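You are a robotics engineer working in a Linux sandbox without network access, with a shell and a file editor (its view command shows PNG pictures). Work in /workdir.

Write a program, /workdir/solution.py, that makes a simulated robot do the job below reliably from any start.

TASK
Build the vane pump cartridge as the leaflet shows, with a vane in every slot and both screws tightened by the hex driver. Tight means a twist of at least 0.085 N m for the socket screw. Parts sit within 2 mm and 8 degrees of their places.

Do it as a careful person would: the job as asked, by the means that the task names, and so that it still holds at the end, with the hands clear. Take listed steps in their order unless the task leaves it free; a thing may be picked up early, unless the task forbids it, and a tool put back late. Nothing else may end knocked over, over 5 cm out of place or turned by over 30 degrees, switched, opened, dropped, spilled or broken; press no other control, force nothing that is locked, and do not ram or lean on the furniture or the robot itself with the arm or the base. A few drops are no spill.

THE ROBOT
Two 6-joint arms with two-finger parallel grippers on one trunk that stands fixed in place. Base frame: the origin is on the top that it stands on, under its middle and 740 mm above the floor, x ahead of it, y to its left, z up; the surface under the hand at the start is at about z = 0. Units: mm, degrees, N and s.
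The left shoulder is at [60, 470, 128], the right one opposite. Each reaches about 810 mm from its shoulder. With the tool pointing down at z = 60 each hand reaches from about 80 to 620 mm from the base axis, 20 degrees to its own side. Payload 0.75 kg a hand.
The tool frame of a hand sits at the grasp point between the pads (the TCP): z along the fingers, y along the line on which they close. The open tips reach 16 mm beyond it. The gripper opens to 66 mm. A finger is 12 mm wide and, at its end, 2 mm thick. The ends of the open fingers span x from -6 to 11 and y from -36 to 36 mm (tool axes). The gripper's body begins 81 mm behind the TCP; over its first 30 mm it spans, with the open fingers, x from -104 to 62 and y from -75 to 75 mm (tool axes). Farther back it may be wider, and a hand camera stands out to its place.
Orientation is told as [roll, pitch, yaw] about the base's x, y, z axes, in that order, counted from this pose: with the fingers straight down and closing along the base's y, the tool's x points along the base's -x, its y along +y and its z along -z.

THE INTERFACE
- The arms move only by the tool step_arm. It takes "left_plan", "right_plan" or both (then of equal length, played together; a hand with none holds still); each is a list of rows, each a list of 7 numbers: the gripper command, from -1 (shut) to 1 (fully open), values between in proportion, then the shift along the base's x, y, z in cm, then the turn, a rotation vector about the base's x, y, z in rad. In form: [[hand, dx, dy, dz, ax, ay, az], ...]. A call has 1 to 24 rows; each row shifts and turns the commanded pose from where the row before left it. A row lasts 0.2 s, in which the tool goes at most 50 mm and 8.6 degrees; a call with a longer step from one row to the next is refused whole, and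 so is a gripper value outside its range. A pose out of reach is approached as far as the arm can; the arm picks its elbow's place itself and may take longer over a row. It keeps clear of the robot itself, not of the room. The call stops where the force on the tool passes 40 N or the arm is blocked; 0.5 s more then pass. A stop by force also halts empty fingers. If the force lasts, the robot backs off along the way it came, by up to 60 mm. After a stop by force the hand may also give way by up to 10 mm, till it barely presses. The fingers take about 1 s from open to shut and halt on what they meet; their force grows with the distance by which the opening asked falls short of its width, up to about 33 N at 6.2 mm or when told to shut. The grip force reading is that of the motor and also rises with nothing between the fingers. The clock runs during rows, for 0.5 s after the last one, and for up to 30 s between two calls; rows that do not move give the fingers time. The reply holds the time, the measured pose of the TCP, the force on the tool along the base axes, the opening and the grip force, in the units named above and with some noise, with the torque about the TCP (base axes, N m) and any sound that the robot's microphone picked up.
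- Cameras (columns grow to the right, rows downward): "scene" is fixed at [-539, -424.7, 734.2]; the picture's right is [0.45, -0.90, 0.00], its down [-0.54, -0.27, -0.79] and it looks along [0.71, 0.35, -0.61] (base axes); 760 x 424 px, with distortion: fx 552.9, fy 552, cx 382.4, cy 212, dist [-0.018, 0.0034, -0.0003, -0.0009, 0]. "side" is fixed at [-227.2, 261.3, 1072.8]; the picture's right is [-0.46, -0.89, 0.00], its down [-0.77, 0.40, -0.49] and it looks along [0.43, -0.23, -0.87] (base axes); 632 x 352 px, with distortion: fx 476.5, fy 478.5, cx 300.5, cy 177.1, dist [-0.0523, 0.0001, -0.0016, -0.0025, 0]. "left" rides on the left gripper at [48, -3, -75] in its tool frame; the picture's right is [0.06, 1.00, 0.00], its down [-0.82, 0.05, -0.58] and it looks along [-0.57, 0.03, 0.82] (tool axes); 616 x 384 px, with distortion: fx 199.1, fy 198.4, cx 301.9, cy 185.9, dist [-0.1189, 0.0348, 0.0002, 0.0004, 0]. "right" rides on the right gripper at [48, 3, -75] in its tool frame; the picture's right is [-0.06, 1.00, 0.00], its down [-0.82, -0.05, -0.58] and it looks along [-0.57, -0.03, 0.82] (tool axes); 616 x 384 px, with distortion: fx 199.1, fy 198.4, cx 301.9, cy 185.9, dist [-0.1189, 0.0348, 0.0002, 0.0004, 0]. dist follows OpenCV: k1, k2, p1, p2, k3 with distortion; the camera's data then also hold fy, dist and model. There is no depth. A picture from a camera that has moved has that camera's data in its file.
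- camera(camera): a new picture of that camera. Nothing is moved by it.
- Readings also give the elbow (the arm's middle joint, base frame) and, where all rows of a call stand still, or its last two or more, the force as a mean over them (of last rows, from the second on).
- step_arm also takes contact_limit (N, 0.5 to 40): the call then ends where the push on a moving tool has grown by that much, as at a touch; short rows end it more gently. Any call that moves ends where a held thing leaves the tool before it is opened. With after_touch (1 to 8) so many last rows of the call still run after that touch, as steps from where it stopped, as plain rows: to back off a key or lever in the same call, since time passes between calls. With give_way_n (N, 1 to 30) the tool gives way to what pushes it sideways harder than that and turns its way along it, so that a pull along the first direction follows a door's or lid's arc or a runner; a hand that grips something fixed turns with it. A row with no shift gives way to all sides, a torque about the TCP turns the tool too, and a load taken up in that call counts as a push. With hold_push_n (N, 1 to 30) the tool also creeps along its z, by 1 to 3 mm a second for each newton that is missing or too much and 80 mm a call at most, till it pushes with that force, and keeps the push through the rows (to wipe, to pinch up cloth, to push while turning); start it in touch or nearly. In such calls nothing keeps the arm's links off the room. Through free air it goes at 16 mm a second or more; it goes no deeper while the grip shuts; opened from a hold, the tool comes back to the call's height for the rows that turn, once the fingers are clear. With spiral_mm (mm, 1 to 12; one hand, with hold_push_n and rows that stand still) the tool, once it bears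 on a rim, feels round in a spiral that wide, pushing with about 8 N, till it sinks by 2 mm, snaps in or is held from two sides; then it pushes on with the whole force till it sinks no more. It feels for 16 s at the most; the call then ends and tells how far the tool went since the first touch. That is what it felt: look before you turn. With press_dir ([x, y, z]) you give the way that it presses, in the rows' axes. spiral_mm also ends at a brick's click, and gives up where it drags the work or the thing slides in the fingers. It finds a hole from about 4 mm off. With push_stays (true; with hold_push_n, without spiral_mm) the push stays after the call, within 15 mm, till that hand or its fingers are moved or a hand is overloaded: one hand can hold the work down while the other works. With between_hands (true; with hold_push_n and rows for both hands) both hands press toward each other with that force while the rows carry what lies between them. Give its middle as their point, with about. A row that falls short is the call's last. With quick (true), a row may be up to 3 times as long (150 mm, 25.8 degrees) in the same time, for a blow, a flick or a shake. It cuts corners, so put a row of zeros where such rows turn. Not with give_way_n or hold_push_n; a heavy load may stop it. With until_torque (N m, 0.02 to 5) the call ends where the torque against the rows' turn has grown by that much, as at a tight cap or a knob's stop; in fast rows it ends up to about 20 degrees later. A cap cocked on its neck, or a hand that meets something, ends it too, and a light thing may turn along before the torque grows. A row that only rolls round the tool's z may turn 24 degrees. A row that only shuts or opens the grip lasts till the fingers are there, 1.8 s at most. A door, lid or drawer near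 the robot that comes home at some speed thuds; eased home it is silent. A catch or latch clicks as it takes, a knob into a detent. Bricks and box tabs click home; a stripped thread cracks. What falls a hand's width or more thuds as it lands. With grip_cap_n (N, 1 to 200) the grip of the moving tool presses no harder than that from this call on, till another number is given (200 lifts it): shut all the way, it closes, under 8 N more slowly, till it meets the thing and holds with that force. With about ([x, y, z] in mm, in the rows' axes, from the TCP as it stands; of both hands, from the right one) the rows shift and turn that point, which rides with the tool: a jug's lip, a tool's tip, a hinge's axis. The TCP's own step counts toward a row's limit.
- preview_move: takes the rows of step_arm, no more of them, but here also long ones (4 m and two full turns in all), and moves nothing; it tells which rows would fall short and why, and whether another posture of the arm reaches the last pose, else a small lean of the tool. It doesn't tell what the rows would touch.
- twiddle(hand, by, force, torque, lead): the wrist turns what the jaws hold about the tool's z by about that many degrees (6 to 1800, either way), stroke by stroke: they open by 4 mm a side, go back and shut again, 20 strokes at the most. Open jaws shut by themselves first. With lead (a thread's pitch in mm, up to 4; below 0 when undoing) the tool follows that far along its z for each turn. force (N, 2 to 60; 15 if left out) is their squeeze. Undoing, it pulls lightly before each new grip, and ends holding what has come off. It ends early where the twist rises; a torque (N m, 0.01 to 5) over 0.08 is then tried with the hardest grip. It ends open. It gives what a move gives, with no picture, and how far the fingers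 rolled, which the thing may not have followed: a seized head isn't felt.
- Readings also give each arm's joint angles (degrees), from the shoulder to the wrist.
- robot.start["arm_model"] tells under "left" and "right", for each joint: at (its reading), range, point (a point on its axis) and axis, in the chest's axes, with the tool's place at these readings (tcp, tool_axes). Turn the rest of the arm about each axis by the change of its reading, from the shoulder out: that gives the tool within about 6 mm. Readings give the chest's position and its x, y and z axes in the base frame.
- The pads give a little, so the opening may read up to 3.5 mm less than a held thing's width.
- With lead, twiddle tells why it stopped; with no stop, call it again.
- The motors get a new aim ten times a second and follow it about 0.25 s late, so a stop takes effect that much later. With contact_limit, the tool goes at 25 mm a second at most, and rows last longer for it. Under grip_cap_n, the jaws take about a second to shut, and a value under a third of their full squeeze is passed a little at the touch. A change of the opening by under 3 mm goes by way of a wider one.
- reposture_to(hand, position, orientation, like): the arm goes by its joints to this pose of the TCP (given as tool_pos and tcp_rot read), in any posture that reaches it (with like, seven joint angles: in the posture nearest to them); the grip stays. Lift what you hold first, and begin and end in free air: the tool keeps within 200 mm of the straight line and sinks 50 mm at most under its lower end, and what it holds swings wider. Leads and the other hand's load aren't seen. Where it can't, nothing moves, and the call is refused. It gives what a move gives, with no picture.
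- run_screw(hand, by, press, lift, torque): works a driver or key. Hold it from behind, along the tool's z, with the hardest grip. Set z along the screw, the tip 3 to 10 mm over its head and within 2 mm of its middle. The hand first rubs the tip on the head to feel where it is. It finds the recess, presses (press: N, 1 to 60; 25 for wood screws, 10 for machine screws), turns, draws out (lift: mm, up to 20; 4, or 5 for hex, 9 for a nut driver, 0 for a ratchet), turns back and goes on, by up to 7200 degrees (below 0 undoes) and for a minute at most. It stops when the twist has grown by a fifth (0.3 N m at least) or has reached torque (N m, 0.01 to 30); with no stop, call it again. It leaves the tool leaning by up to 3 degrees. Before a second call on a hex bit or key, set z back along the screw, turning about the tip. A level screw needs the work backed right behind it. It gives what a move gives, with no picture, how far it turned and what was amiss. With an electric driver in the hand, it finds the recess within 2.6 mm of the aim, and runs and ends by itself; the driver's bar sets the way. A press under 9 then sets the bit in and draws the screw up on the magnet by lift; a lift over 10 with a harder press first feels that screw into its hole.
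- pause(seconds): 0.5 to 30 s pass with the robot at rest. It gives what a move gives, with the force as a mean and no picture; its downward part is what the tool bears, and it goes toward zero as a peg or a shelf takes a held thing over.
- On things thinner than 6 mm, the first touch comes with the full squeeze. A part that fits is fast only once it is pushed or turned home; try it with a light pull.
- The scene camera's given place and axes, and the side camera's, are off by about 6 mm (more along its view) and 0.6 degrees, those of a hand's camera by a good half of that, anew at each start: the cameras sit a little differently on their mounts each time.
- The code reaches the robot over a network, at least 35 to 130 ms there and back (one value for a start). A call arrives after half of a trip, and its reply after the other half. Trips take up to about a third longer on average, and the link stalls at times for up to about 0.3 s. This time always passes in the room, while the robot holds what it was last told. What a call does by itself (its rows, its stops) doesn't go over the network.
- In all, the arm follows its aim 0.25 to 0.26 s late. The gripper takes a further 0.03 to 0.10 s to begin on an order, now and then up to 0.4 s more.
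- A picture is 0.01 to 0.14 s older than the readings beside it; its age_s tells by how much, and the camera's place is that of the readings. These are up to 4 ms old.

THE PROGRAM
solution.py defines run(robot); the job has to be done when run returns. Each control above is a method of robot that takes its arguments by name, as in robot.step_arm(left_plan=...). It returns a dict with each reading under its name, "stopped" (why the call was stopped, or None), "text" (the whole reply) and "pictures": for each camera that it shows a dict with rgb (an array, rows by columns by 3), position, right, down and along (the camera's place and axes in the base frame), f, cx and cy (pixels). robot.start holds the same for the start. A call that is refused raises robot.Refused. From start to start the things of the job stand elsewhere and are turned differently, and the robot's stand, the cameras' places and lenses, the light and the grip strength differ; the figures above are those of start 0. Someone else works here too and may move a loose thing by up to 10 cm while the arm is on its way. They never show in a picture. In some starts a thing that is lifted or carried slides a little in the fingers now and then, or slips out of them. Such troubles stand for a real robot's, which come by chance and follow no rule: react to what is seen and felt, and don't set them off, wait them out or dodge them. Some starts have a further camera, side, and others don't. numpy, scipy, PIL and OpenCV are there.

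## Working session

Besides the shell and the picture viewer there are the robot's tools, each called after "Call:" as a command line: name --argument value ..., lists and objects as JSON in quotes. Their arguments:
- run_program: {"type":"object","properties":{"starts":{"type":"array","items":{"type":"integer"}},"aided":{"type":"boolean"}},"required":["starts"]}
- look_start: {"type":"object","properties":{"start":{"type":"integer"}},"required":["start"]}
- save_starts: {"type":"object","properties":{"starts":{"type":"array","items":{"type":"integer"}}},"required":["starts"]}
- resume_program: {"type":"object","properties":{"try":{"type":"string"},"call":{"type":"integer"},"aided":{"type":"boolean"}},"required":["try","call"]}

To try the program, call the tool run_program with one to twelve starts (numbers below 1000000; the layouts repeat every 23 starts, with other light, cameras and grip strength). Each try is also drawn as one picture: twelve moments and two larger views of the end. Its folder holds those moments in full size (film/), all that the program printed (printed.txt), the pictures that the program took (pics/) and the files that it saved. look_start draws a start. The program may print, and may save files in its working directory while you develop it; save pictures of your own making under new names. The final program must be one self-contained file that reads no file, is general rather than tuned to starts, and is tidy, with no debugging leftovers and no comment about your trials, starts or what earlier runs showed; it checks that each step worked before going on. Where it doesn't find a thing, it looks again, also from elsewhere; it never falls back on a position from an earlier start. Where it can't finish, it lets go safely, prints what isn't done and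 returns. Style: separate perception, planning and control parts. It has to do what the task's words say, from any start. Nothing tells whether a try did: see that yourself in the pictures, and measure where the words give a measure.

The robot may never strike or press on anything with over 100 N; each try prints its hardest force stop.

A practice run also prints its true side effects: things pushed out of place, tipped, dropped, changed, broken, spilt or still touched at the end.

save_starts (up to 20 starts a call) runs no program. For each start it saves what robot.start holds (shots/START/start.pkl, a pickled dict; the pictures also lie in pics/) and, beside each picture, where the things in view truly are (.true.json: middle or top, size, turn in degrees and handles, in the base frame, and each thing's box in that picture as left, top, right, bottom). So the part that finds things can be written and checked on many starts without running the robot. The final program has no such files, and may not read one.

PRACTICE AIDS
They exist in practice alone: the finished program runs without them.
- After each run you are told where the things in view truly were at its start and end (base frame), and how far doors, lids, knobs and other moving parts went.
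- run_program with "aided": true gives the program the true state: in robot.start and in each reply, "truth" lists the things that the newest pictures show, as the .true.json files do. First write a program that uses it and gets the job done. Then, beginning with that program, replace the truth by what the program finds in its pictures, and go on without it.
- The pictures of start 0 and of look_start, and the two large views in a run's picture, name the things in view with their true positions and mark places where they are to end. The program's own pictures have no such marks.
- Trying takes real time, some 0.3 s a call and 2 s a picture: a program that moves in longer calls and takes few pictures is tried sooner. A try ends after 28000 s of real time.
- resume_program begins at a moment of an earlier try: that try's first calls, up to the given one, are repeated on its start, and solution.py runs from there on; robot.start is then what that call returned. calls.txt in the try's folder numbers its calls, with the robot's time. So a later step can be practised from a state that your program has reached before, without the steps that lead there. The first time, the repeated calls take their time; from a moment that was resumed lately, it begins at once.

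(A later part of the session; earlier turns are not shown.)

```bash
cd /workdir && wc -l src/* && cat src/g_job.py
```

```text
   226 src/a_head.py
   151 src/b_shapes.py
   243 src/c_vision.py
    93 src/d_belief.py
   114 src/d_search.py
   109 src/d_w_held.py
   154 src/d_x_bench.py
   152 src/e_plan.py
   200 src/e_z_handling.py
   207 src/f_control.py
   597 src/g_job.py
    62 src/z_dev.py
  2308 total
# ============================================================================
# THE JOB
# ============================================================================

LEAFLET = [("pin", 2), ("rotor", 1), ("cam ring", 1), ("vane", 10), ("top plate", 1), ("screw", 2)]
COVERS = ("cam ring", "top plate")  # these hide the cartridge from the hand that fits them
ATTEMPTS = 8
HOVER = 4.5
DITHER = [polar(0.5 * np.sqrt(max(0, k - 1)), 137.5 * k) for k in range(7)]  # shifts for one try after another
MOST_GRIPS, MOST_STROKES, MOST_MISSES = 6, 30, 7  # for a screw, for a grip, and in a row
DRIVER_PUSH = 5.0  # N
LOOSE_FLOOR = PORT_HEIGHT + SCREW_LENGTH - 1.5  # the height of the bit's tip, pressed into a loose screw
TIGHT_FLOOR = LOOSE_FLOOR - 5.0
THREAD_TURN = 360 * (LOOSE_FLOOR - TIGHT_FLOOR)  # the thread's pitch is 1 mm
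TIGHT_LAG = 1.1  # the wrist trails by this much more than in free air under about 0.18 N m


class Job:
    def __init__(self, robot):
        self.link = Link(robot)
        self.arms = {side: Arm(self.link, side) for side in SHOULDERS}
        self.bench = Bench()
        self.place_of_work = None
        self.missing = []  # things to look for before going on
        self.balked = Counter()  # failed tries at the step in hand, by grip
        self.rolled = [0.0, 0.0]  # how far the driver has turned on each screw
        self.floors = [LOOSE_FLOOR, LOOSE_FLOOR]  # how low the bit last sat in each screw
        self.free_lag = 0.0  # by how much the driver's wrist trails in free air

    # ---- seeing ------------------------------------------------------------

    @staticmethod
    def picture(arm, measure_rod=False):
        """A new picture with the hand masked; it also tells how the hand holds its load."""
        picture = Picture(arm.shoot(), arm.tool @ arm.mount, arm.stance(arm.tool))
        held = arm.held
        picture.hide_fingers(arm.tool, arm.opening + (3 if held and held.name == "hex driver" else 0))
        if held:
            if held.name in DISC_SIZES:
                held.pose, held.measured = held_disc(picture, held.name, held.pose)
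            elif measure_rod:
                held.pose, held.measured = RODS[held.name](picture, held.pose)
            picture.held = dict(vars(held))  # dev
            hide_held(picture, held.name, held.pose)
        return picture

    def look(self, arm, name, measure_rod=False):
        """Gives a new picture and the thing's pose in it, or None where it does not show."""
        picture = self.picture(arm, measure_rod)
        before = self.bench.pose(name)
        fit = self.bench.track(picture, name)
        if fit is None:
            return None
        if apart(before, self.bench.pose(name), 25, 12):
            raise Setback(f"the {name} has been moved")
        if name == "port plate" and self.bench.built["rotor"] and not self.bench.built["top plate"]:
            self.bench.track_rotor(picture, fit.pose, 0.4 if arm.held else 1.0)
        return picture, fit.pose

    def sights(self, arm, name, views, measure_rod=False):
        """Goes through views, given in a thing's frame and easy ones first; yields those that show it."""
        self.bench.places[name].loosen(0.7, 0.7)
        planner, pose, loaded = Planner(self.bench, name), self.bench.pose(name), bool(arm.stance(arm.tool).load)
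        tightness = [planner.tightness(arm.side, pose @ view, arm.body, loaded) for view in views]
        seen = None
        for number in np.argsort(tightness, kind="stable")[:3]:
            if seen and tightness[number] > 0.02:
                break
            for _ in range(3):
                goal = self.goal(arm, name, views[number])
                wary = self.bench.is_strange(arm.stance(goal), name)
                goal = in_reach(arm.side, raised(goal, 12 * wary))
                if norm((goal - arm.tool)[:3, 3]) > 160 or abs(goal - arm.tool)[2, 3] > 70:
                    self.travel(arm, raised(goal, 14))
                arm.settle(goal, 2.5, 3)
                seen = self.look(arm, name, measure_rod)
                if not seen or not (wary or apart(goal, self.goal(arm, name, views[number]), 6, 3)):
                    break
            if seen:
                yield seen

    def sight(self, arm, name, views, wanted=1, measure_rod=False):
        """Looks at a thing till it has shown in enough of the views."""
        if not list(itertools.islice(self.sights(arm, name, views, measure_rod), wanted)):
            raise Lost(name)

    def view_from(self, arm, pose):
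        self.travel(arm, pose)
        if not arm.held and arm.opening < FULL_OPENING - 2:
            arm.grip(FULL_OPENING)
        return self.picture(arm)

    def calibrate(self):
        """Finds where each camera sits on its hand."""
        for arm in self.arms.values():
            arm.follow([in_reach(arm.side, raised(arm.aim, max(0, 225 - arm.aim[2, 3]))), survey_poses(arm.side)[0]])
        for arm in self.arms.values():
            for pose in survey_poses(arm.side):
                self.travel(arm, pose)
                shots = []
                for opening in (FULL_OPENING, 20):
                    arm.grip(opening)
                    shots.append((arm.shoot(), arm.opening))
                mount = fit_mount(arm.side, shots)
                if mount is not None:
                    arm.mount = mount
                    break
            else:
                raise Trouble(f"the {arm.side} camera does not show its fingers")

    def survey(self, names=THINGS):
        """Looks over the whole bench for things, and again from elsewhere for those not found."""
        for second_round in (False, True):
            pictures = [self.view_from(arm, pose) for arm in self.arms.values()
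                        for pose in survey_poses(arm.side, second_round)]
            names = [name for name in names if not self.bench.find(pictures, name)]
            if not names:
                return
        raise Trouble(f"the {names[0]} is nowhere to be seen")

    def search(self, name):
        """Looks for a thing from above its last place, then all over the bench."""
        pose = self.bench.pose(name)
        arm = self.holder() or self.arms[nearest_side(pose)]
        planner, views = Planner(self.bench), search_poses(arm.side, pose, self.bench.has_fallen(name))
        for view in sorted(views, key=lambda view: planner.tightness(arm.side, view, hand_points(FULL_OPENING)))[:2]:
            if self.bench.find([self.view_from(arm, view)], name):
                return
        if self.bench.has_fallen(name):
            self.bench.places[name] = Place(flattened(pose))
        self.survey([name])

    # ---- moving ------------------------------------------------------------

    def holder(self):
        return next((arm for arm in self.arms.values() if arm.held), None)

    def park(self, arm):
        if abs(arm.tool[1, 3]) < 320 or arm.tool[2, 3] < 190:
            self.move(arm, rest_pose(arm.side))

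    def move(self, arm, goal):
        sag = 7 if arm.stance(goal).load else 0
        arm.follow([raised(pose, sag) for pose in Planner(self.bench).way(arm.side, arm.tool, goal, arm.body)])

    def travel(self, arm, goal):
        """Moves an arm, once the other one is out of its way."""
        for other in self.arms.values():
            if other is not arm:
                self.park(other)
        self.move(arm, goal)

    def goal(self, arm, name, local):
        """What the arm must read to stand at a pose that is given in a thing's frame."""
        tool = self.bench.places[name].pose @ local
        for _ in range(2):
            tool = self.bench.expect(arm.stance(tool), name)[0] @ local
        return tool

    def costs(self, arm, name, options, opening, taken=None):
        """How awkward each tool pose, given in a thing's frame, is for the arm."""
        planner, body, pose = Planner(self.bench, name, taken), hand_points(opening), self.bench.pose(name)
        return np.array([planner.cost(arm.side, pose @ local, body)
                         + 0.01 * abs(swing(arm.side, arm.tool, pose @ local))
                         + (view_cost(local) if name == "port plate" else 0) for local in options])

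    # ---- taking and putting --------------------------------------------------

    def choose_grip(self, kind, source, socket, later_seats):
        """The handiest arm and grip for taking a part, and for fitting it in one of its seats."""
        handling = HANDLING[kind]
        grips, options = handling.grips + handling.spare_grips, []
        for arm in self.arms.values():
            costs = self.costs(arm, source, [socket @ grip for grip in grips], handling.opening)
            costs += 25 * (arm.side != nearest_side(self.bench.pose(source)))
            costs[len(handling.grips):] += 12
            for number, (cost, grip) in enumerate(zip(costs, grips)):
                if later_seats and cost < NO_WAY:
                    ends = [raised(seat, handling.mouth - handling.plunge) @ grip for seat in later_seats]
                    cost += self.costs(arm, "port plate", ends, handling.opening, kind).min()
                options.append((cost + 15 * self.balked[kind, arm.side, number], arm.side, number))
        cost, side, number = min(options)
        say(' TAKE', kind, side, number, round(cost))  # dev
        if cost >= NO_WAY:
            raise Trouble(f"the {kind} is out of reach")
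        self.balked[kind, side, number] += 1
        return self.arms[side], grips[number]

    def grasp(self, kind, source, socket, later_seats=()):
        """Shuts the fingers of a hand on a part that stands at a pose in a thing; gives that arm."""
        handling = HANDLING[kind]
        arm, grip = self.choose_grip(kind, source, socket, later_seats)
        clear = handling.height - carried(grip, (TIP_X, 0, TIP_Z))[2]
        view = raised(socket @ grip, clear + 10)
        arm.asked_opening = max(handling.opening, 50)
        self.travel(arm, self.goal(arm, source, raised(view, 14)))
        self.sight(arm, source, [view, shifted(raised(view, 20), 25, 0)])
        arm.asked_opening = handling.opening
        lined_up = arm.settle(self.goal(arm, source, raised(view, -6)), 1.0)
        goal = self.goal(arm, source, socket @ grip)
        if lined_up or not apart(arm.tool, self.goal(arm, source, raised(view, -6)), 3, 3):
            arm.settle(goal, 0.6, 12)
        if norm(step_between(arm.tool, goal)[:3]) < 3.5:
            arm.grip(0)
        say('  gripped', arm.opening, arm.reading('grip_force'), step_between(goal, arm.tool))  # dev
        self.bench.places[source].loosen(1.5, 1.5)
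        if arm.asked_opening or not handling.widths[0] < arm.opening < handling.widths[1]:
            arm.grip(handling.opening)
            arm.rise(clear + 20)
            raise Setback(f"the fingers missed the {kind}")
        slip = step_between(inv(grip), inv(arm.tool) @ goal @ inv(grip)) * (1, 0, 1, 0, 1, 0)
        arm.held = Held(kind, nudged(inv(grip), slip + SQUEEZE_SHIFT), arm.opening,
                        self.bench.homes[kind] if kind == source else socket)
        self.balked.clear()
        return arm

    def take(self, kind, later_seats=()):
        """Picks up a part, unless a hand holds it already; gives the arm that holds it."""
        if self.holder():
            return self.holder()
        if kind in DISC_SIZES:
            arm = self.grasp(kind, kind, np.eye(4), later_seats)
            del self.bench.places[kind]
            arm.rise(20, 6)
            return arm
        arm = self.grasp(kind, STOCKED_IN[kind], self.bench.stock[kind][0])
        try:
            arm.rise(HANDLING[kind].drawn + 20, 6)
        except Dropped as dropped:
            raise Setback(f"the {kind} did not come out of its block") from dropped
        self.bench.stock[kind].pop(0)
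        return arm

    @staticmethod
    def let_go(arm, kind):
        handling = HANDLING[kind]
        arm.grip(min(handling.opening, arm.opening + 10))
        arm.rise(handling.height - carried(handling.grips[0], (0, 0, TIP_Z))[2] + 32)
        arm.grip(FULL_OPENING)

    def insert(self, arm, target, find_seats):
        """Leads the held part into the handiest of its seats and lets go; gives that seat."""
        kind, handling = arm.held.name, HANDLING[arm.held.name]
        if target != "port plate":
            handling = replace(handling, mouth=handling.drawn, plunge=handling.drawn - 1, caught=0.7 * handling.drawn)
        mouth = handling.mouth
        ends = [raised(seat, mouth - handling.plunge) @ inv(arm.held.pose) for seat in find_seats()]
        costs = self.costs(arm, target, ends, handling.opening)
        say(' INSERT', kind, round(costs.min()))  # dev
        if costs.min() >= NO_WAY:
            raise Trouble(f"the place for the {kind} is out of reach")

        def seat():
            return find_seats()[costs.argmin()]

        def above(height, back=0.0, aside=0.0):
            return shifted(raised(seat(), mouth + height) @ inv(arm.held.pose), back, aside)

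        lookout = max(20, SOCKET_FLOOR + PIN_LENGTH + 6 - seat()[2, 3] - mouth)  # clear of the pins and the hub
        self.travel(arm, self.goal(arm, target, above(lookout + 6)))
        sabotage(self, arm, kind)  # dev
        for misses, shift in enumerate(DITHER):
            if kind in COVERS:
                self.sight(arm, target, [above(24, *way) for way in side_views(arm.held.pose)], wanted=2)
                arm.settle(self.goal(arm, target, above(18)), 2.5, 3)
            else:
                if kind == "hex driver":
                    self.sight(arm, target, [above(lookout, 20)], measure_rod=True)
                elif kind == "screw" and misses:
                    self.sight(arm, target, shank_views(seat(), above(lookout)), measure_rod=True)
                elif not misses:
                    self.sight(arm, target, [above(lookout), above(lookout, 40)])
                self.sight(arm, target, [above(10), above(lookout, 40)])
            goal = upright(*shift) @ self.goal(arm, target, above(HOVER))
            goal = upright(*(BIAS[kind].pop(0) if BIAS.get(kind) else (0, 0))) @ goal  # dev
            self.bench.places[target].loosen(1.5, 2)
            if self.lead_in(arm, goal, handling):
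                self.let_go(arm, kind)
                return seat()
            if kind in DISC_SIZES and arm.held.is_awry:
                break
        if kind in DISC_SIZES:
            self.put_back()
        raise Setback(f"the {kind} does not go in")

    def lead_in(self, arm, goal, handling):
        """Hovers at the goal and sinks; tells whether the held part went in, and backs off if not."""
        part = goal @ arm.held.pose
        lined_up = arm.settle(goal, 0.45, 14) or not apart(part, arm.tool @ arm.held.pose, 1.5, 2)
< truncated lines 303-314 >
...ld.name not in COVERS:
            return True
        before, showed = arm.held.pose, arm.held.measured
        self.picture(arm)
        change = step_between(before, arm.held.pose)
        return (arm.held.measured or not showed) and norm(change[3:5]) < 4 and change[2] > -3

    def set_down(self, arm, spot):
        """Stands the held disc on the bench."""
        kind, grip = arm.held.name, inv(arm.held.pose)
        self.travel(arm, raised(spot, 30) @ grip)
        self.bench.places[kind] = Place(spot, np.square([6.0, 4.0]))
        arm.settle(self.goal(arm, kind, raised(grip, 20)), 2.5, 3)
        arm.lower(45, HANDLING[kind].overdrive)
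        self.let_go(arm, kind)
        self.sight(arm, kind, [raised(grip, 45)])

    def put_back(self):
        """Returns what a hand holds to where it was taken from."""
        arm = self.holder()
        if arm and arm.held.name in DISC_SIZES:
            self.set_down(arm, arm.held.origin)
        elif arm:
            kind, socket = arm.held.name, arm.held.origin
            turns = (0, 180) if kind == "vane" else ALL_ROUND
            self.insert(arm, STOCKED_IN[kind], lambda: [socket @ upright(yaw=turn) for turn in turns])
            self.bench.stock[kind].insert(0, socket)

    def place_plate(self):
        """Stands the port plate where both arms can work on it."""
        self.put_back()
        spot = work_spot(self.bench)
        say(' spot', self.bench.pose('port plate')[:2, 3], spot[:2, 3])  # dev
        if apart(spot, self.bench.pose("port plate"), 1, 1):
            arm = self.take("port plate")
            planner, grip = Planner(self.bench), inv(arm.held.pose)
            self.set_down(arm, min((spot, turned(spot, 180)),
                                   key=lambda pose: planner.cost(arm.side, pose @ grip, arm.body)
                                   + 0.1 * abs(swing(arm.side, arm.tool, pose @ grip))))
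        self.place_of_work = self.bench.pose("port plate")

    def slide(self, name, kind, sockets, spot):
        """Slides a thing to a spot by one of the parts that stand in it."""
        pose, planner = self.bench.pose(name), Planner(self.bench, name)
        say(' SLIDE', name, step_between(pose, spot))  # dev
        socket = min(sockets, key=lambda socket: 0.05 * abs(socket[0, 3]) + sum(
            taking_cost(planner, nearest_side(pose), kind, end @ socket) for end in (pose, spot)))
        arm = self.grasp(kind, name, socket)
        local, arm.held = socket @ inv(arm.held.pose), None
        start = self.goal(arm, name, local)
        self.bench.places[name] = Place(spot, np.square([8.0, 10.0]))
        end = nudged(arm.aim, step_between(start, self.goal(arm, name, local)))
        arm.play(glide(arm.side, raised(arm.aim, -2), raised(end, -2), 4))
        self.let_go(arm, kind)
        self.sight(arm, name, [raised(local, 40)])

    def ready_cartridge(self):
        """Draws the cartridge back to the place of work if it has been moved from there."""
        built, pose = self.bench.built, self.bench.pose("port plate")
        turn = wrapped(yaw_of(self.place_of_work) - yaw_of(pose), 180) if built["top plate"] else 0
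        spot = upright(*self.place_of_work[:3, 3], yaw_of(pose) + turn)
        if apart(spot, pose, 30, 25):
            self.put_back()
            if built["top plate"]:
                self.slide("port plate", "top plate", built["top plate"], spot)
            elif built["rotor"]:
                leading = min(built["pin"], key=lambda seat: norm((pose @ seat - spot)[:2, 3]))
                self.slide("port plate", "pin", [raised(leading, 6)], spot)
            else:
                self.slide("port plate", "port plate", [np.eye(4)], spot)

    def ready_tray(self):
        """Brings the vane block where a hand has room over it, and home again with its last vane."""
        home, pose, stock = self.bench.homes["vane block"], self.bench.pose("vane block"), self.bench.stock["vane"]
        planner, side = Planner(self.bench, "vane block"), nearest_side(pose)
        stock.sort(key=lambda socket: -taking_cost(planner, side, "vane", home @ socket))
        urge = 15 * max(0, sum(self.balked.values()) - 1)
        if len(stock) == 1 and apart(home, pose, 30, 20):
            self.slide("vane block", "vane", stock, home)
        elif taking_cost(planner, side, "vane", pose @ stock[0]) + urge > 14:
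            spot = tray_spot(self.bench, urge)
            if apart(spot, pose, 1, 1):
                self.slide("vane block", "vane", stock, spot)

    # ---- building ------------------------------------------------------------

    def fit_part(self, kind, number):
        bench = self.bench
        if len(bench.built[kind]) <= number:
            options = seats(bench, kind, number)
            if bench.has_fallen(kind) and offset(bench.pose(kind), bench.pose("port plate") @ options[0]) < 5:
                del bench.places[kind]
                bench.built[kind].append(options[0])
            else:
                self.ready_cartridge()
                if kind == "vane" and not self.holder():
                    self.ready_tray()
                arm = self.take(kind, options)
                bench.built[kind].append(self.insert(arm, "port plate", partial(seats, bench, kind, number)))
        self.inspect(kind)

    def inspect(self, kind):
        """Checks by eye that the parts of a kind sit in their seats; one that does not is pressed home."""
        bench, plate = self.bench, None
        arm = min(self.arms.values(), key=lambda arm: norm((arm.tool - bench.pose("port plate"))[:3, 3]))
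        doubtful = range(len(bench.built[kind]))
        for pressed in (False, True):
            for picture, plate in self.sights(arm, "port plate", inspection_views(bench, arm.tool)):
                doubtful = [number for number in doubtful
                            if not shows_at(picture, kind, plate @ seats(bench, kind, number)[0])]
                if kind in DOUBT and not pressed: doubtful = [len(bench.built[kind]) - 1]  # dev
                if not doubtful:
                    return
                say('  DOUBT', kind, doubtful)  # dev
            if not pressed:
                self.press_home(arm, kind, seats(bench, kind, doubtful[-1])[0])
        raise Lost("port plate") if plate is None else Trouble(f"a {kind} is not in its seat")

    def press_home(self, arm, kind, seat):
        """Presses a part down with the shut fingertips."""
        arm.grip(0)
        for point in press_points(kind):
            options = [seat @ point @ grip for grip in grip_poses(0, range(0, 360, 90))]
            local = options[self.costs(arm, "port plate", options, 0).argmin()]
            self.travel(arm, self.goal(arm, "port plate", raised(local, 44)))
            arm.settle(self.goal(arm, "port plate", raised(local, 30)), 1.0)
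            arm.lower(32, 5)
            arm.rise(46)
        arm.grip(FULL_OPENING)

    # ---- tightening ----------------------------------------------------------

    def stroke_start(self, arm, number):
        """The tool's yaw on the cartridge that leaves the wrist a long way to roll, and a good view."""
        planner, body, yaws = Planner(self.bench, "port plate"), hand_points(arm.opening), range(0, 360, 15)

        def has_room(yaw, height, aside):
            tool = self.goal(arm, "port plate", bit_pose(arm.held.pose, number, yaw, height, aside))
            return joint_room(arm.side, tool) > 10 and planner.room(tool, body) > 18

        free = {yaw: has_room(yaw, TIGHT_FLOOR, 0) for yaw in yaws}

        def length(yaw):
            return 15 * (sum(1 for _ in itertools.takewhile(free.get, (yaw - np.arange(0, 316, 15)) % 360)) - 1)

        yaw = max((yaw for yaw in yaws if abs(wrapped(yaw - bearing(SCREW_HOLES[number]))) < 100),
                  key=lambda yaw: length(yaw) + 180 * has_room(yaw, TIGHT_FLOOR + 22, ROD_ASIDE))
        return yaw, length(yaw)

    def stroke(self, arm, number, length, lowest):
        """Presses the bit into the screw and turns it; tells whether the screw stood against that.

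        It ends early if the tool sinks under lowest, as it does when the bit slips off the head.
        """
        arm.push(DRIVER_PUSH)
        zs = [arm.tool[:3, 3]] * 2; lags = [(0, 0)]  # dev
        done, lag = 0, 0.0
        while done < length and lag < TIGHT_LAG and arm.tool[2, 3] > lowest:
            near_seat = self.rolled[number] > THREAD_TURN - 120
            angle = min(length - done, 6 if lag > TIGHT_LAG / 2 else 14 if near_seat else 74)
            lag = arm.roll(angle, hold_push_n=DRIVER_PUSH) - self.free_lag
            lags.append((lag, arm.reading('ft_torque')[2])); zs.append(arm.tool[:3, 3])  # dev
            done += angle
            self.rolled[number] += angle
        say('  STROKE', self.rolled[number], arm.held.pose[:3, 3].round(1), 'dz', (np.array(zs)[1:, 2] - zs[0][2]).round(1)[[0, len(zs) // 2 - 1, -1]], 'lag', np.array(lags)[-4:].T.round(2).tolist(), screws())  # dev
        arm.roll(-2 - 5 * np.clip(lag, 0, 3))
        return lag >= TIGHT_LAG

    def drive(self, arm, number):
        """Turns a screw down, stroke by stroke; tells whether it lies low and has twice stood against the wrist."""
        yaw, length = self.stroke_start(arm, number)

        def bit_at(height, aside=0.0):
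            return bit_pose(arm.held.pose, number, yaw, height, aside)

        floor, trim, stands, misses = self.floors[number], np.zeros(2), 0, 0
        self.travel(arm, self.goal(arm, "port plate", bit_at(floor + 30)))
        arm.renew_command()
        self.free_lag = np.mean([arm.roll(14) for _ in range(4)])
        arm.roll(-56)
        say(' TIGHTEN', number, yaw, length, 'free %.2f' % self.free_lag)  # dev
        for _ in range(MOST_STROKES):
            arm.visit += 1
            self.sight(arm, "port plate", [bit_at(floor + 22, ROD_ASIDE)], measure_rod=True)
            if arm.held.is_awry or misses == MOST_MISSES:
                break
            if misses or self.rolled[number] + length > THREAD_TURN:
                self.sight(arm, "port plate", [bit_at(floor + 12)])
            shift = DITHER[misses]
            goal = upright(*trim + shift) @ self.goal(arm, "port plate", bit_at(floor + 8))
            arm.settle(goal, 0.5, 14)
            start_roll = joint_angles(arm.side, arm.sent)[5]
            stood = self.stroke(arm, number, length, goal[2, 3] - 8 - 4.5)
            reached = floor + 8 + arm.tool[2, 3] - goal[2, 3]
            say('   reached %.1f' % reached, step_between(goal, arm.tool)[:2], 'misses', misses, 'floor %.1f' % floor)  # dev
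            arm.draw_back(max(20, floor + 20 - reached))
            arm.roll(start_roll - joint_angles(arm.side, arm.sent)[5])
            self.bench.places["port plate"].loosen(*((2, 3) if stood else (0.5, 0.5)))
            if stood or floor - 2.2 < reached < floor + 1.8:
                stands = stands + 1 if stood and reached < LOOSE_FLOOR - 2 else 0
                trim, misses = trim + shift / 2, 0
            else:
                misses += 1
            floor = np.clip(floor + np.clip(reached - floor, -1.5, 0.7), TIGHT_FLOOR, LOOSE_FLOOR)
            if not misses:
                self.floors[number] = floor
            if stands == 2:
                break
        return stands == 2

    def tighten(self, number):
        """Drives a screw home, taking the driver anew whenever it sits badly in the fingers."""
        for _ in range(MOST_GRIPS):
            self.ready_cartridge()
            if self.drive(self.take("hex driver"), number):
                return
            say('  SETBACK regrip')  # dev
            self.put_back()
        raise Trouble("a screw does not get tight")

    def return_driver(self):
        self.put_back()
        pose = self.bench.pose("screw block")
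        arm = self.arms[nearest_side(pose)]
        for view in search_poses(arm.side, pose, False)[:3]:
            picture = self.view_from(arm, view)
            fit = self.bench.track(picture, "screw block")
            if fit and shows_at(picture, "hex driver", fit.pose @ DRIVER_SOCKET):
                return
        raise Trouble("the driver does not show in its holder")

    # ---- the whole -----------------------------------------------------------

    def steps(self):
        return ([("find the cameras' places", self.calibrate), ("find the parts", self.survey),
                 ("stand the port plate in reach", self.place_plate)]
                + [(f"fit {kind} {number + 1} of {count}", partial(self.fit_part, kind, number))
                   for kind, count in LEAFLET for number in range(count)]
                + [(f"tighten screw {number + 1}", partial(self.tighten, number)) for number in range(2)]
                + [("put the driver back", self.return_driver), ("bring the hands clear", self.withdraw)])

    def persist(self, step):
        """Does a step, starting it afresh after each setback."""
        reason = None
        for _ in range(ATTEMPTS):
            try:
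                while self.missing:
                    self.search(self.missing[0])
                    self.missing.pop(0)
                return step()
            except Dropped as dropped:
                say('  DROPPED', dropped)  # dev
                kind, pose = dropped.args
                reason = f"the {kind} slipped out of the fingers"
                if kind not in DISC_SIZES:
                    raise Trouble(reason) from dropped
                self.bench.places[kind] = Place(flattened(pose), fallen=True)
                self.missing.append(kind)
            except Lost as lost:
                say('  LOST', lost)  # dev
                reason = f"the {lost} does not show where it was found"
                self.missing.append(str(lost))
            except Setback as setback:
                say('  SETBACK', setback)  # dev
                reason = str(setback)
        raise Trouble(reason)

    def withdraw(self):
        for arm in self.arms.values():
            self.park(arm)

    def lay_down(self):
        """Lowers what a hand still holds till it is borne, and lets go of it there."""
        arm = self.holder()
        if arm:
            arm.lower(arm.tool[2, 3], HANDLING[arm.held.name].overdrive)
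            self.let_go(arm, arm.held.name)

    def give_up(self):
        for step in (self.put_back, self.lay_down, self.withdraw):
            with suppress(Trouble, Setback):
                step()


def run(robot):
    job = Job(robot)
    steps = job.steps()
    for number, (_, step) in enumerate(steps):
        try:
            job.persist(step)
        except (Trouble, np.linalg.LinAlgError) as trouble:
            print(f"Stopped: {trouble}. Not done: {'; '.join(words for words, _ in steps[number:])}.")
            job.give_up()
            return
    print("The cartridge is built, both screws are tight and the driver is back in its holder.")
```

```bash
cd /workdir && sed -n 296,322p src/g_job.py && cat src/f_control.py && cat src/e_z_handling.py
```

```text
        arm.rise(hover[2, 3] + 20 - arm.aim[2, 3])
        return False

    def hangs_level(self, arm):
        """Tells that a disc has not tipped in the fingers, as it does when it lands on a pin."""
        if arm.held.name not in COVERS:
            return True
        before, showed = arm.held.pose, arm.held.measured
        self.picture(arm)
        change = step_between(before, arm.held.pose)
        return (arm.held.measured or not showed) and norm(change[3:5]) < 4 and change[2] > -3

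    def set_down(self, arm, spot):
        """Stands the held disc on the bench."""
        kind, grip = arm.held.name, inv(arm.held.pose)
        self.travel(arm, raised(spot, 30) @ grip)
        self.bench.places[kind] = Place(spot, np.square([6.0, 4.0]))
        arm.settle(self.goal(arm, kind, raised(grip, 20)), 2.5, 3)
        arm.lower(45, HANDLING[kind].overdrive)
        self.let_go(arm, kind)
        self.sight(arm, kind, [raised(grip, 45)])

    def put_back(self):
        """Returns what a hand holds to where it was taken from."""
        arm = self.holder()
        if arm and arm.held.name in DISC_SIZES:
            self.set_down(arm, arm.held.origin)
# ============================================================================
# CONTROL
# ============================================================================

FULL_OPENING = 66.0
MOST_ROWS = 24
OVERRUN = 70.0  # how far a hand goes on after it has lost its load
ROLL_SENSE = {"left": -1, "right": 1}  # the left arm's joints read as in a mirror


def joint_lag(side, tool, heading):
    """By how much the joints trail their command, under gravity and by friction."""
    reach = norm((wrist_of(tool) - SHOULDERS[side])[:2]) / 100
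    by_gravity = np.array([0, -0.3, -0.18, 0, 0.2, 0]) * (reach - 3)
    return by_gravity + heading * np.array([0, 0.18 * reach, 0.46, 0, 0.28, 0])


class Link:
    """The robot and its newest readings."""

    def __init__(self, robot):
        self.robot, self.readings = robot, dict(robot.start)

    def call(self, control, **arguments):
        try:
            reply = getattr(self.robot, control)(**arguments)
        except self.robot.Refused as refusal:
            raise Setback(f"{control} was refused: {refusal}") from refusal
        self.readings.update(reply)
        return reply


@dataclass
class Held:
    """A thing in the fingers: its pose in the tool frame, the opening that it gave, and
    where it was taken from (its socket, or its pose on the bench)."""
    name: str
    pose: np.ndarray
    width: float
    origin: np.ndarray
    measured: bool = True  # whether the last try to see its pose worked

    @property
    def is_awry(self):
        """Tells whether a disc or the driver has slid or tipped so far that it should be taken anew."""
        tipped = np.degrees(np.arccos(min(1.0, -self.pose[2, 2])))
        tip_height = carried(inv(self.pose), (TIP_X, 0, TIP_Z))[2]
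        if self.name == "hex driver":
            return tipped > 6 or not 72 < tip_height < 104
        return not self.measured or tipped > LEAN + 5 or not 1.5 < tip_height < HANDLING[self.name].height - 6.5


class Arm:
    """One arm. aim is where it is meant to be, sent its command, tool what the readings give."""

    def __init__(self, link, side):
        self.link, self.side = link, side
        self.aim = self.sent = upright(*self.tool[:3, 3], bearing(self.tool[:, 1]) - 90) @ DOWN
        self.heading = np.zeros(6)  # which way each joint last went
        self.asked_opening = FULL_OPENING
        self.mount = CAMERA_MOUNTS[side]
        self.visit = 0
        self.held = None

    def reading(self, name):
        return self.link.readings[f"{self.side}_{name}"]

    @property
    def tool(self):
        turn = Rotation.from_euler("xyz", self.reading("tcp_rot"), degrees=True)
        return frame(self.reading("tool_pos"), turn.as_rotvec(degrees=True)) @ DOWN

    @property
    def opening(self):
        return float(self.reading("grip_width"))

    @property
    def body(self):
        """The hand and what it holds, as points in the tool frame."""
        if not self.held:
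            return hand_points(max(self.opening, self.asked_opening))
        return np.vstack([hand_points(self.opening), carried(self.held.pose, np.vstack(BODIES[self.held.name]))])

    def stance(self, tool):
        load = self.held.name if self.held and self.held.name in DISC_SIZES else None
        return Stance(self.side, tool, load, self.visit)

    def shoot(self):
        return self.link.call("camera", camera=self.side)["pictures"][self.side]

    def _send(self, steps, **options):
        """Plays one row for each step of the command; tells whether all of them ran."""
        grip = 2 * self.asked_opening / FULL_OPENING - 1
        rows = [np.r_[grip, step[:3] / 10, np.radians(step[3:])].tolist() for step in steps]
        start = self.tool
        reply = self.link.call("step_arm", **{f"{self.side}_plan": rows}, **options)
        cut_short = bool(reply["stopped"]) or any("out of reach" in key for key in reply)
        if cut_short:
            self.aim = self.sent = self.tool
        if self.held and self.opening < 0.45 * self.held.width:
            lost, self.held = self.held, None
            back = (start - self.tool)[:2, 3]
            raise Dropped(lost.name, upright(*back * OVERRUN / max(norm(back), OVERRUN)) @ self.tool @ lost.pose)
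        return not cut_short

    def _advance(self, aim):
        """The step of the command that leads the tool to the next aim, the joints' lag included."""
        change = joint_angles(self.side, aim) - joint_angles(self.side, self.aim)
        if norm(change) < 1e-6:
            return np.zeros(6)
        self.heading = np.clip(self.heading + change / 0.25, -1, 1)
        lead = joint_jacobian(self.side, aim, aim[:3, 3]) @ joint_lag(self.side, aim, self.heading)
        step = step_between(self.sent, nudged(aim, lead))
        step *= min(1, 49 / (norm(step[:3]) + 1e-9), 8.5 / (norm(step[3:]) + 1e-9))
        self.aim, self.sent = aim, nudged(self.sent, step)
        return step

    def play(self, aims):
        aims = [aim for a, b in zip([self.aim] + aims, aims) for aim in eased(self.side, a, b)]
        return all(self._send([self._advance(aim) for aim in aims[first:first + MOST_ROWS]])
                   for first in range(0, len(aims), MOST_ROWS))

    def grip(self, opening):
        self.held, self.asked_opening = None, min(opening, FULL_OPENING)
        self.play([self.aim])

    def follow(self, corners):
        """Moves through the corners, slowing at each."""
        aims = [self.aim]
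        for corner in corners:
            if norm(step_between(aims[-1], corner)) > 0.5:
                aims += glide(self.side, aims[-1], corner, 30) + [corner]
        self.visit += 1
        if not self.play(aims[1:]):
            raise Setback(f"the {self.side} arm was stopped on its way")

    def rise(self, height, stride=10, up=UP):
        """Shifts the aim straight up, or down."""
        return self.play(glide(self.side, self.aim, in_reach(self.side, frame(height * up) @ self.aim), stride))

    def settle(self, goal, slack, tries=7):
        """Brings the fingertips, or the foot of what they hold, to the goal by the readings.

        Friction makes small corrections stick, so each one is a fresh descent from above.
        """
        foot = frame(self.held.pose[:3, 3] if self.held else (TIP_X, 0, TIP_Z))
        leaning = not self.held and goal[2, 2] > -0.98
        up, propped = -goal[:3, 2] if leaning else UP, 0
        for attempt in range(tries + 1):
            miss = step_between(self.tool @ foot, goal @ foot)
            allowed = slack * (1 + 0.1 * attempt)
            if norm(miss[:2]) < allowed and abs(miss[2]) < 1 + allowed and norm(miss[3:]) < 0.6 + allowed:
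                say('   settled', attempt, miss)  # dev
                return True
            propped = (propped + 1) * (miss[2] < -3 - allowed)
            if attempt == tries or propped > 2:
                break
            gain = 1.0 if attempt == 0 else np.where(abs(miss) > 3, 0.9, 0.7)
            aim = nudged(self.aim @ foot, gain * miss) @ inv(foot)
            top, *descent = (frame(height * up) @ aim for height in (20, 12, 6, 0, 0))
            if not self.play(glide(self.side, self.aim, in_reach(self.side, top), 30) + descent):
                self.rise(max(0.0, aim[2, 3] - self.aim[2, 3]) + 12)
                break
        say('   UNSETTLED', attempt, miss)  # dev
        return False

    def lower(self, depth, overdrive, up=UP):
        """Sinks by depth, or till the command has run ahead by overdrive; gives how far it sank."""
        start, sunk, pushed = self.tool[2, 3], 0.0, 0.0
        while sunk < depth - 1 and pushed - sunk < overdrive:
            step = max(2.0, min(8, depth - sunk, overdrive + 2 - (pushed - sunk)))
            if not self.rise(-step, 3, up):
                break
            sunk, pushed = start - self.tool[2, 3], pushed + step
        say('   lowered', round(depth, 1), round(sunk, 1), round(pushed, 1), self.reading('contact_force'))  # dev
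        return sunk

    def renew_command(self):
        """Gives the command afresh as a whole pose, since the sum of many rows drifts."""
        orientation = Rotation.from_matrix((self.sent @ DOWN)[:3, :3]).as_euler("xyz", degrees=True)
        self.link.call("reposture_to", hand=self.side, position=self.sent[:3, 3].tolist(),
                       orientation=orientation.tolist(), like=list(self.reading("joint angles")))

    def push(self, force, rows=5):
        """Creeps along the tool's z into touch and presses. The command must be renewed afterward."""
        self._send([np.zeros(6)] * rows, hold_push_n=force)

    def roll(self, angle, **options):
        """Rolls the wrist alone; gives by how many degrees it trails, which grows with the twist."""
        count = int(abs(angle) / 15) + 1
        step = np.r_[0, 0, 0, self.sent[:3, 2] * angle / count]
        self.aim, self.sent = self.aim @ upright(yaw=angle), self.sent @ upright(yaw=angle)
        if not self._send([step] * count, **options):
            raise Setback(f"the {self.side} wrist was stopped")
        return joint_angles(self.side, self.sent)[5] - ROLL_SENSE[self.side] * self.reading("joint angles")[-1]

    def draw_back(self, height):
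        """Rises after a push, by the readings, and renews the command there."""
        goal = self.tool[2, 3] + height
        for _ in range(4):
            if self.tool[2, 3] < goal - 4:
                self.rise(goal - self.tool[2, 3] + 4, 8)
        surplus = self.aim[2, 3] - self.tool[2, 3]
        self.aim, self.sent = raised(self.aim, -surplus), raised(self.sent, -surplus)
        self.renew_command()


# ============================================================================
# PLANNING: GRIPS, SEATS AND THE PLACE OF WORK
# ============================================================================

ALL_ROUND = range(0, 360, 30)
LEAN = 15.0  # a leaning hand reaches things that stand close to its shoulder


def grip_poses(tip_height, yaws, x=0.0, lean=0.0):
    """Poses of the tool, pointing down, with the middle of its fingertips at (x, 0, tip_height)."""
    return [upright(x, 0, tip_height, yaw) @ DOWN @ frame(turn=(0, lean, 0)) @ frame((-TIP_X, 0, -TIP_Z))
            for yaw in yaws]


def bore_radius(angle):
    return BORE_RADIUS + BORE_OVAL * np.cos(np.radians(2 * angle))


def wall_grips(angles, lean=0.0):
    return [upright(yaw=angle) @ grip for angle in angles
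            for grip in grip_poses(5 + lean / 10, (90, 270), (DISC_RADIUS + bore_radius(angle)) / 2, lean)]


@dataclass
class Handling:
    """How a part is taken and fitted."""
    grips: list  # poses of the tool in the part's frame
    spare_grips: list
    widths: tuple  # the range in which the opening reads with the part in the fingers
    opening: float  # of the fingers as they come down round the part and as they let go
    height: float
    drawn: float  # how deep it stands in its block
    mouth: float  # how high above its seat it first meets the cartridge
    plunge: float  # how far it is led on from there
    caught: float  # how much of that way shows that it has gone in
    overdrive: float  # how far the command may run ahead of the tool on that way


HANDLING = {
    "port plate": Handling(grip_poses(17, ALL_ROUND), grip_poses(18, ALL_ROUND, lean=LEAN),
                           (12, 18), 34, SHAFT_TOP, drawn=0, mouth=0, plunge=0, caught=0, overdrive=9),
    "pin": Handling(grip_poses(26, ALL_ROUND), [],
                    (5, 9), 22, PIN_LENGTH, drawn=14, mouth=10, plunge=10, caught=5.5, overdrive=6),
    "rotor": Handling(grip_poses(8, SLOT_ANGLES + 18), grip_poses(8, SLOT_ANGLES + 18, lean=LEAN),
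                      (42, 49), 60, RING_HEIGHT, drawn=0, mouth=18, plunge=18, caught=12, overdrive=8),
    "cam ring": Handling(wall_grips((45, 225)), wall_grips((0, 90, 135, 180, 270, 315)) + wall_grips((45, 225), LEAN),
                         (12, 21), 30, RING_HEIGHT, drawn=0, mouth=30, plunge=13, caught=10, overdrive=6),
    "vane": Handling(grip_poses(12, (0, 180)), [],
                     (0.8, 4), 14, VANE_HEIGHT, drawn=6, mouth=20, plunge=10, caught=4.5, overdrive=4),
    "top plate": Handling(grip_poses(13, ALL_ROUND), grip_poses(14, ALL_ROUND, lean=LEAN),
                          (32, 39), 52, HUB_TOP, drawn=0, mouth=10, plunge=10, caught=6.5, overdrive=7),
    "screw": Handling(grip_poses(33, range(0, 360, 15)), [],
                      (7, 11), 22, SCREW_LENGTH, drawn=14, mouth=30, plunge=29, caught=22, overdrive=5),
    "hex driver": Handling([grip @ frame((TIP_X, 0, 0)) for grip in grip_poses(84, range(15, 360, 30))], [],
                           (19, 26), 44, DRIVER_LENGTH, drawn=30, mouth=0, plunge=0, caught=0, overdrive=4),
}
REACH_WITH_DRIVER, REACH_WITH_PART = 515.0, 535.0  # from a shoulder, along the bench
ROD_ASIDE = 22.0  # a held rod shows against the bare bench this far out from a screw's hole


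def nearest_side(pose):
    return min(SHOULDERS, key=lambda side: norm(SHOULDERS[side] - pose[:3, 3]))


def seats(bench, kind, number):
    """The poses, all as good as each other, in which a part may end."""
    if kind == "pin":
        return [upright(*PIN_HOLES[number], SOCKET_FLOOR, yaw) for yaw in range(0, 360, 20)]
    if kind == "screw":
        return [upright(*SCREW_HOLES[number], PORT_HEIGHT, yaw) for yaw in range(0, 360, 20)]
    if kind == "vane":
        slot = bench.rotor @ upright(yaw=SLOT_ANGLES[number])
        to_ring = bore_radius(yaw_of(slot)) - slot[:2, 0] @ slot[:2, 3]
        return [slot @ upright(min(18.9, 6.2 + to_ring / 2), yaw=yaw) for yaw in (0, 180)]
    if kind == "rotor":
        return [upright(z=PORT_HEIGHT, yaw=yaw) for yaw in SLOT_ANGLES]
    return [upright(z=PORT_HEIGHT if kind == "cam ring" else RING_TOP, yaw=yaw) for yaw in (0, 180)]


def view_cost(tool):
    """Favours a tool pose, in the work's frame, that has the camera over the work's middle."""
    return norm(carried(tool, (40, 0, 0))[:2]) / 25


def work_spot(bench):
    """Where the port plate is best built on: clear of the rest, and in easy reach of its arms.

    On a new spot it is turned to have both screws equally far from the arm that tightens them.
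    """
    plate = bench.pose("port plate")
    spots = np.vstack([plate[:2, 3], list(itertools.product(range(125, 251, 5), range(-160, 161, 5)))])
    cost = 0.03 * norm(spots - plate[:2, 3], axis=1) + 0.1 * np.maximum(0, 150 - spots[:, 0])
    cost[1:] += 8
    for name in set(THINGS) - {"port plate"}:
        pose = bench.pose(name)
        cost += np.maximum(0, norm(spots - SHOULDERS[nearest_side(pose)][:2], axis=1) - REACH_WITH_PART)
        x, y, radius, _, top = np.transpose(Shape(drums=bulk(bench, name, False)).at(pose).drums)[:, :, None]
        gaps = np.hypot(spots[:, 0] - x, spots[:, 1] - y) - radius - DISC_RADIUS
        cost += 1000 * (gaps.min(0) < 8) + 3 * np.maximum(0, 22 - gaps.min(0))
        cost += 0.5 * (np.maximum(0, 90 - gaps) * (top > 100)).max(0)
    shoulder = SHOULDERS[nearest_side(bench.pose("screw block"))][:2]
    reach = norm(spots - shoulder, axis=1) + 15
    beside = polar(norm(SCREW_HOLES[0]) + ROD_ASIDE, yaw_of(plate) + bearing(SCREW_HOLES[0]))
    reach[0] = max(norm(spots[0] + sign * beside - shoulder) for sign in (-1, 1))
    best = (cost + np.maximum(0, reach - REACH_WITH_DRIVER)).argmin()
    return upright(*spots[best], 0, bearing(spots[best] - shoulder) + 90 - bearing(SCREW_HOLES[0])) if best else plate


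def shifted(tool, back, aside):
    """The tool pose moved level: back, away from its camera, and aside, along its y."""
    return upright(*polar(back, bearing(tool[:, 1]) - 90) + polar(aside, bearing(tool[:, 1]))) @ tool


def inspection_views(bench, tool):
    """Tool poses, in the port plate's frame, that show the whole cartridge between the fingers."""
    yaw = bearing((inv(bench.pose("port plate")) @ tool)[:, 1]) - 90
    above = grip_poses(RING_TOP + HUB_TOP + 18, [yaw])[0]
    return [shifted(above, back, aside) for back, aside in ((10, 0), (20, 30), (20, -30))]


def side_views(held):
    """Shifts (back, aside) of a hand that let its camera see past the disc that it holds."""
    if abs(held[1, 3]) < 10:
        return [(30, 70), (30, -70), (5, 70), (5, -70), (55, 45), (55, -45), (60, 0)]
    way = np.sign(held[1, 3])
    return [(30, 70 * way), (55, 45 * way), (5, 70 * way), (60, 0), (30, -70 * way)]


def shank_views(seat, tool):
    """Tool poses beside a screw's seat in which the held screw shows against the bare bench."""
    return [shifted(upright(*polar(ROD_ASIDE, bearing(seat[:, 3]) + turn)) @ tool, -12, 0) for turn in (0, 35, -35)]


def bit_pose(held, number, yaw, height, aside):
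    """The upright tool pose, in the port plate's frame, with the bit's tip over a screw or out beside it."""
    hole = SCREW_HOLES[number]
    return upright(*polar(norm(hole) + aside, bearing(hole)), height, yaw) @ DOWN @ frame(-held[:3, 3])


def press_points(kind):
    """Where a fingertip presses a part home."""
    radius = {"rotor": 17, "cam ring": 34, "top plate": 13}.get(kind, 0)
    return [upright(*polar(radius, angle), HANDLING[kind].height) for angle in ((0, 180, 90, 270) if radius else [0])]


def taking_cost(planner, side, kind, pose):
    """How awkward it is to take a part that stands at this pose."""
    handling = HANDLING[kind]
    return min(planner.cost(side, pose @ grip, hand_points(handling.opening)) for grip in handling.grips)


def tray_spot(bench, urge):
    """The nearest free place for the vane block at which all of its vanes are easy to take.

    urge counts against its present place.
    """
    pose, planner = bench.pose("vane block"), Planner(bench, "vane block")
    side, (length, width, height) = nearest_side(pose), TRAY_SIZE
    outline = box_points((-length / 2, length / 2), (-width / 2, width / 2), (0, height), 12)
    least_room = min(8.0, planner.room(pose, outline))
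    low, high = min(pose[0, 3], 60), max(pose[0, 3], 230)

    def cost(shift):
        spot = upright(*shift) @ pose
        room = min(planner.room(upright(*share * shift) @ pose, outline) for share in (0.3, 0.6, 1))
        if room < least_room or not low <= spot[0, 3] <= high:
            return np.inf
        worst = max(taking_cost(planner, side, "vane", spot @ socket) for socket in bench.stock["vane"])
        return worst + (6 + 0.4 * norm(shift) if shift.any() else urge)

    shifts = [np.zeros(2)] + [polar(way, angle) for way in range(20, 101, 10) for angle in range(0, 360, 20)]
    return upright(*min(shifts, key=cost)) @ pose


def survey_pose(side, x, y, height=300):
    """The tool with its camera at a point, looking down and toward the middle of the bench."""
    tool = upright(yaw=-90 * np.sign(SHOULDERS[side][1])) @ DOWN @ frame(turn=(0, 7, 0))
    return in_reach(side, frame((x, y, height) - (tool @ CAMERA_MOUNTS[side])[:3, 3]) @ tool, 0.95)


def survey_poses(side, second_round=False):
    views = (((60, 300), (110, 90), (210, 130), (280, 300)) if second_round
             else ((220, 380), (130, 270), (130, 160), (150, 50)))
    return [survey_pose(side, x, y * np.sign(SHOULDERS[side][1])) for x, y in views]


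def search_poses(side, pose, fallen):
    """Views of the place where a thing was: close ones if it fell there, wide ones if it is gone."""
    outward = polar(1, bearing(SHOULDERS[side] - pose[:3, 3]))
    if fallen:
        return [survey_pose(side, *pose[:2, 3] + way * outward, height)
                for way, height in ((30, 200), (70, 220), (30, 260), (60, 300))]
    return sorted(survey_poses(side) + survey_poses(side, True),
                  key=lambda view: norm((view - pose)[:2, 3] - 90 * outward))


def rest_pose(side):
    return upright(250, 0.93 * SHOULDERS[side][1], 220) @ DOWN
```

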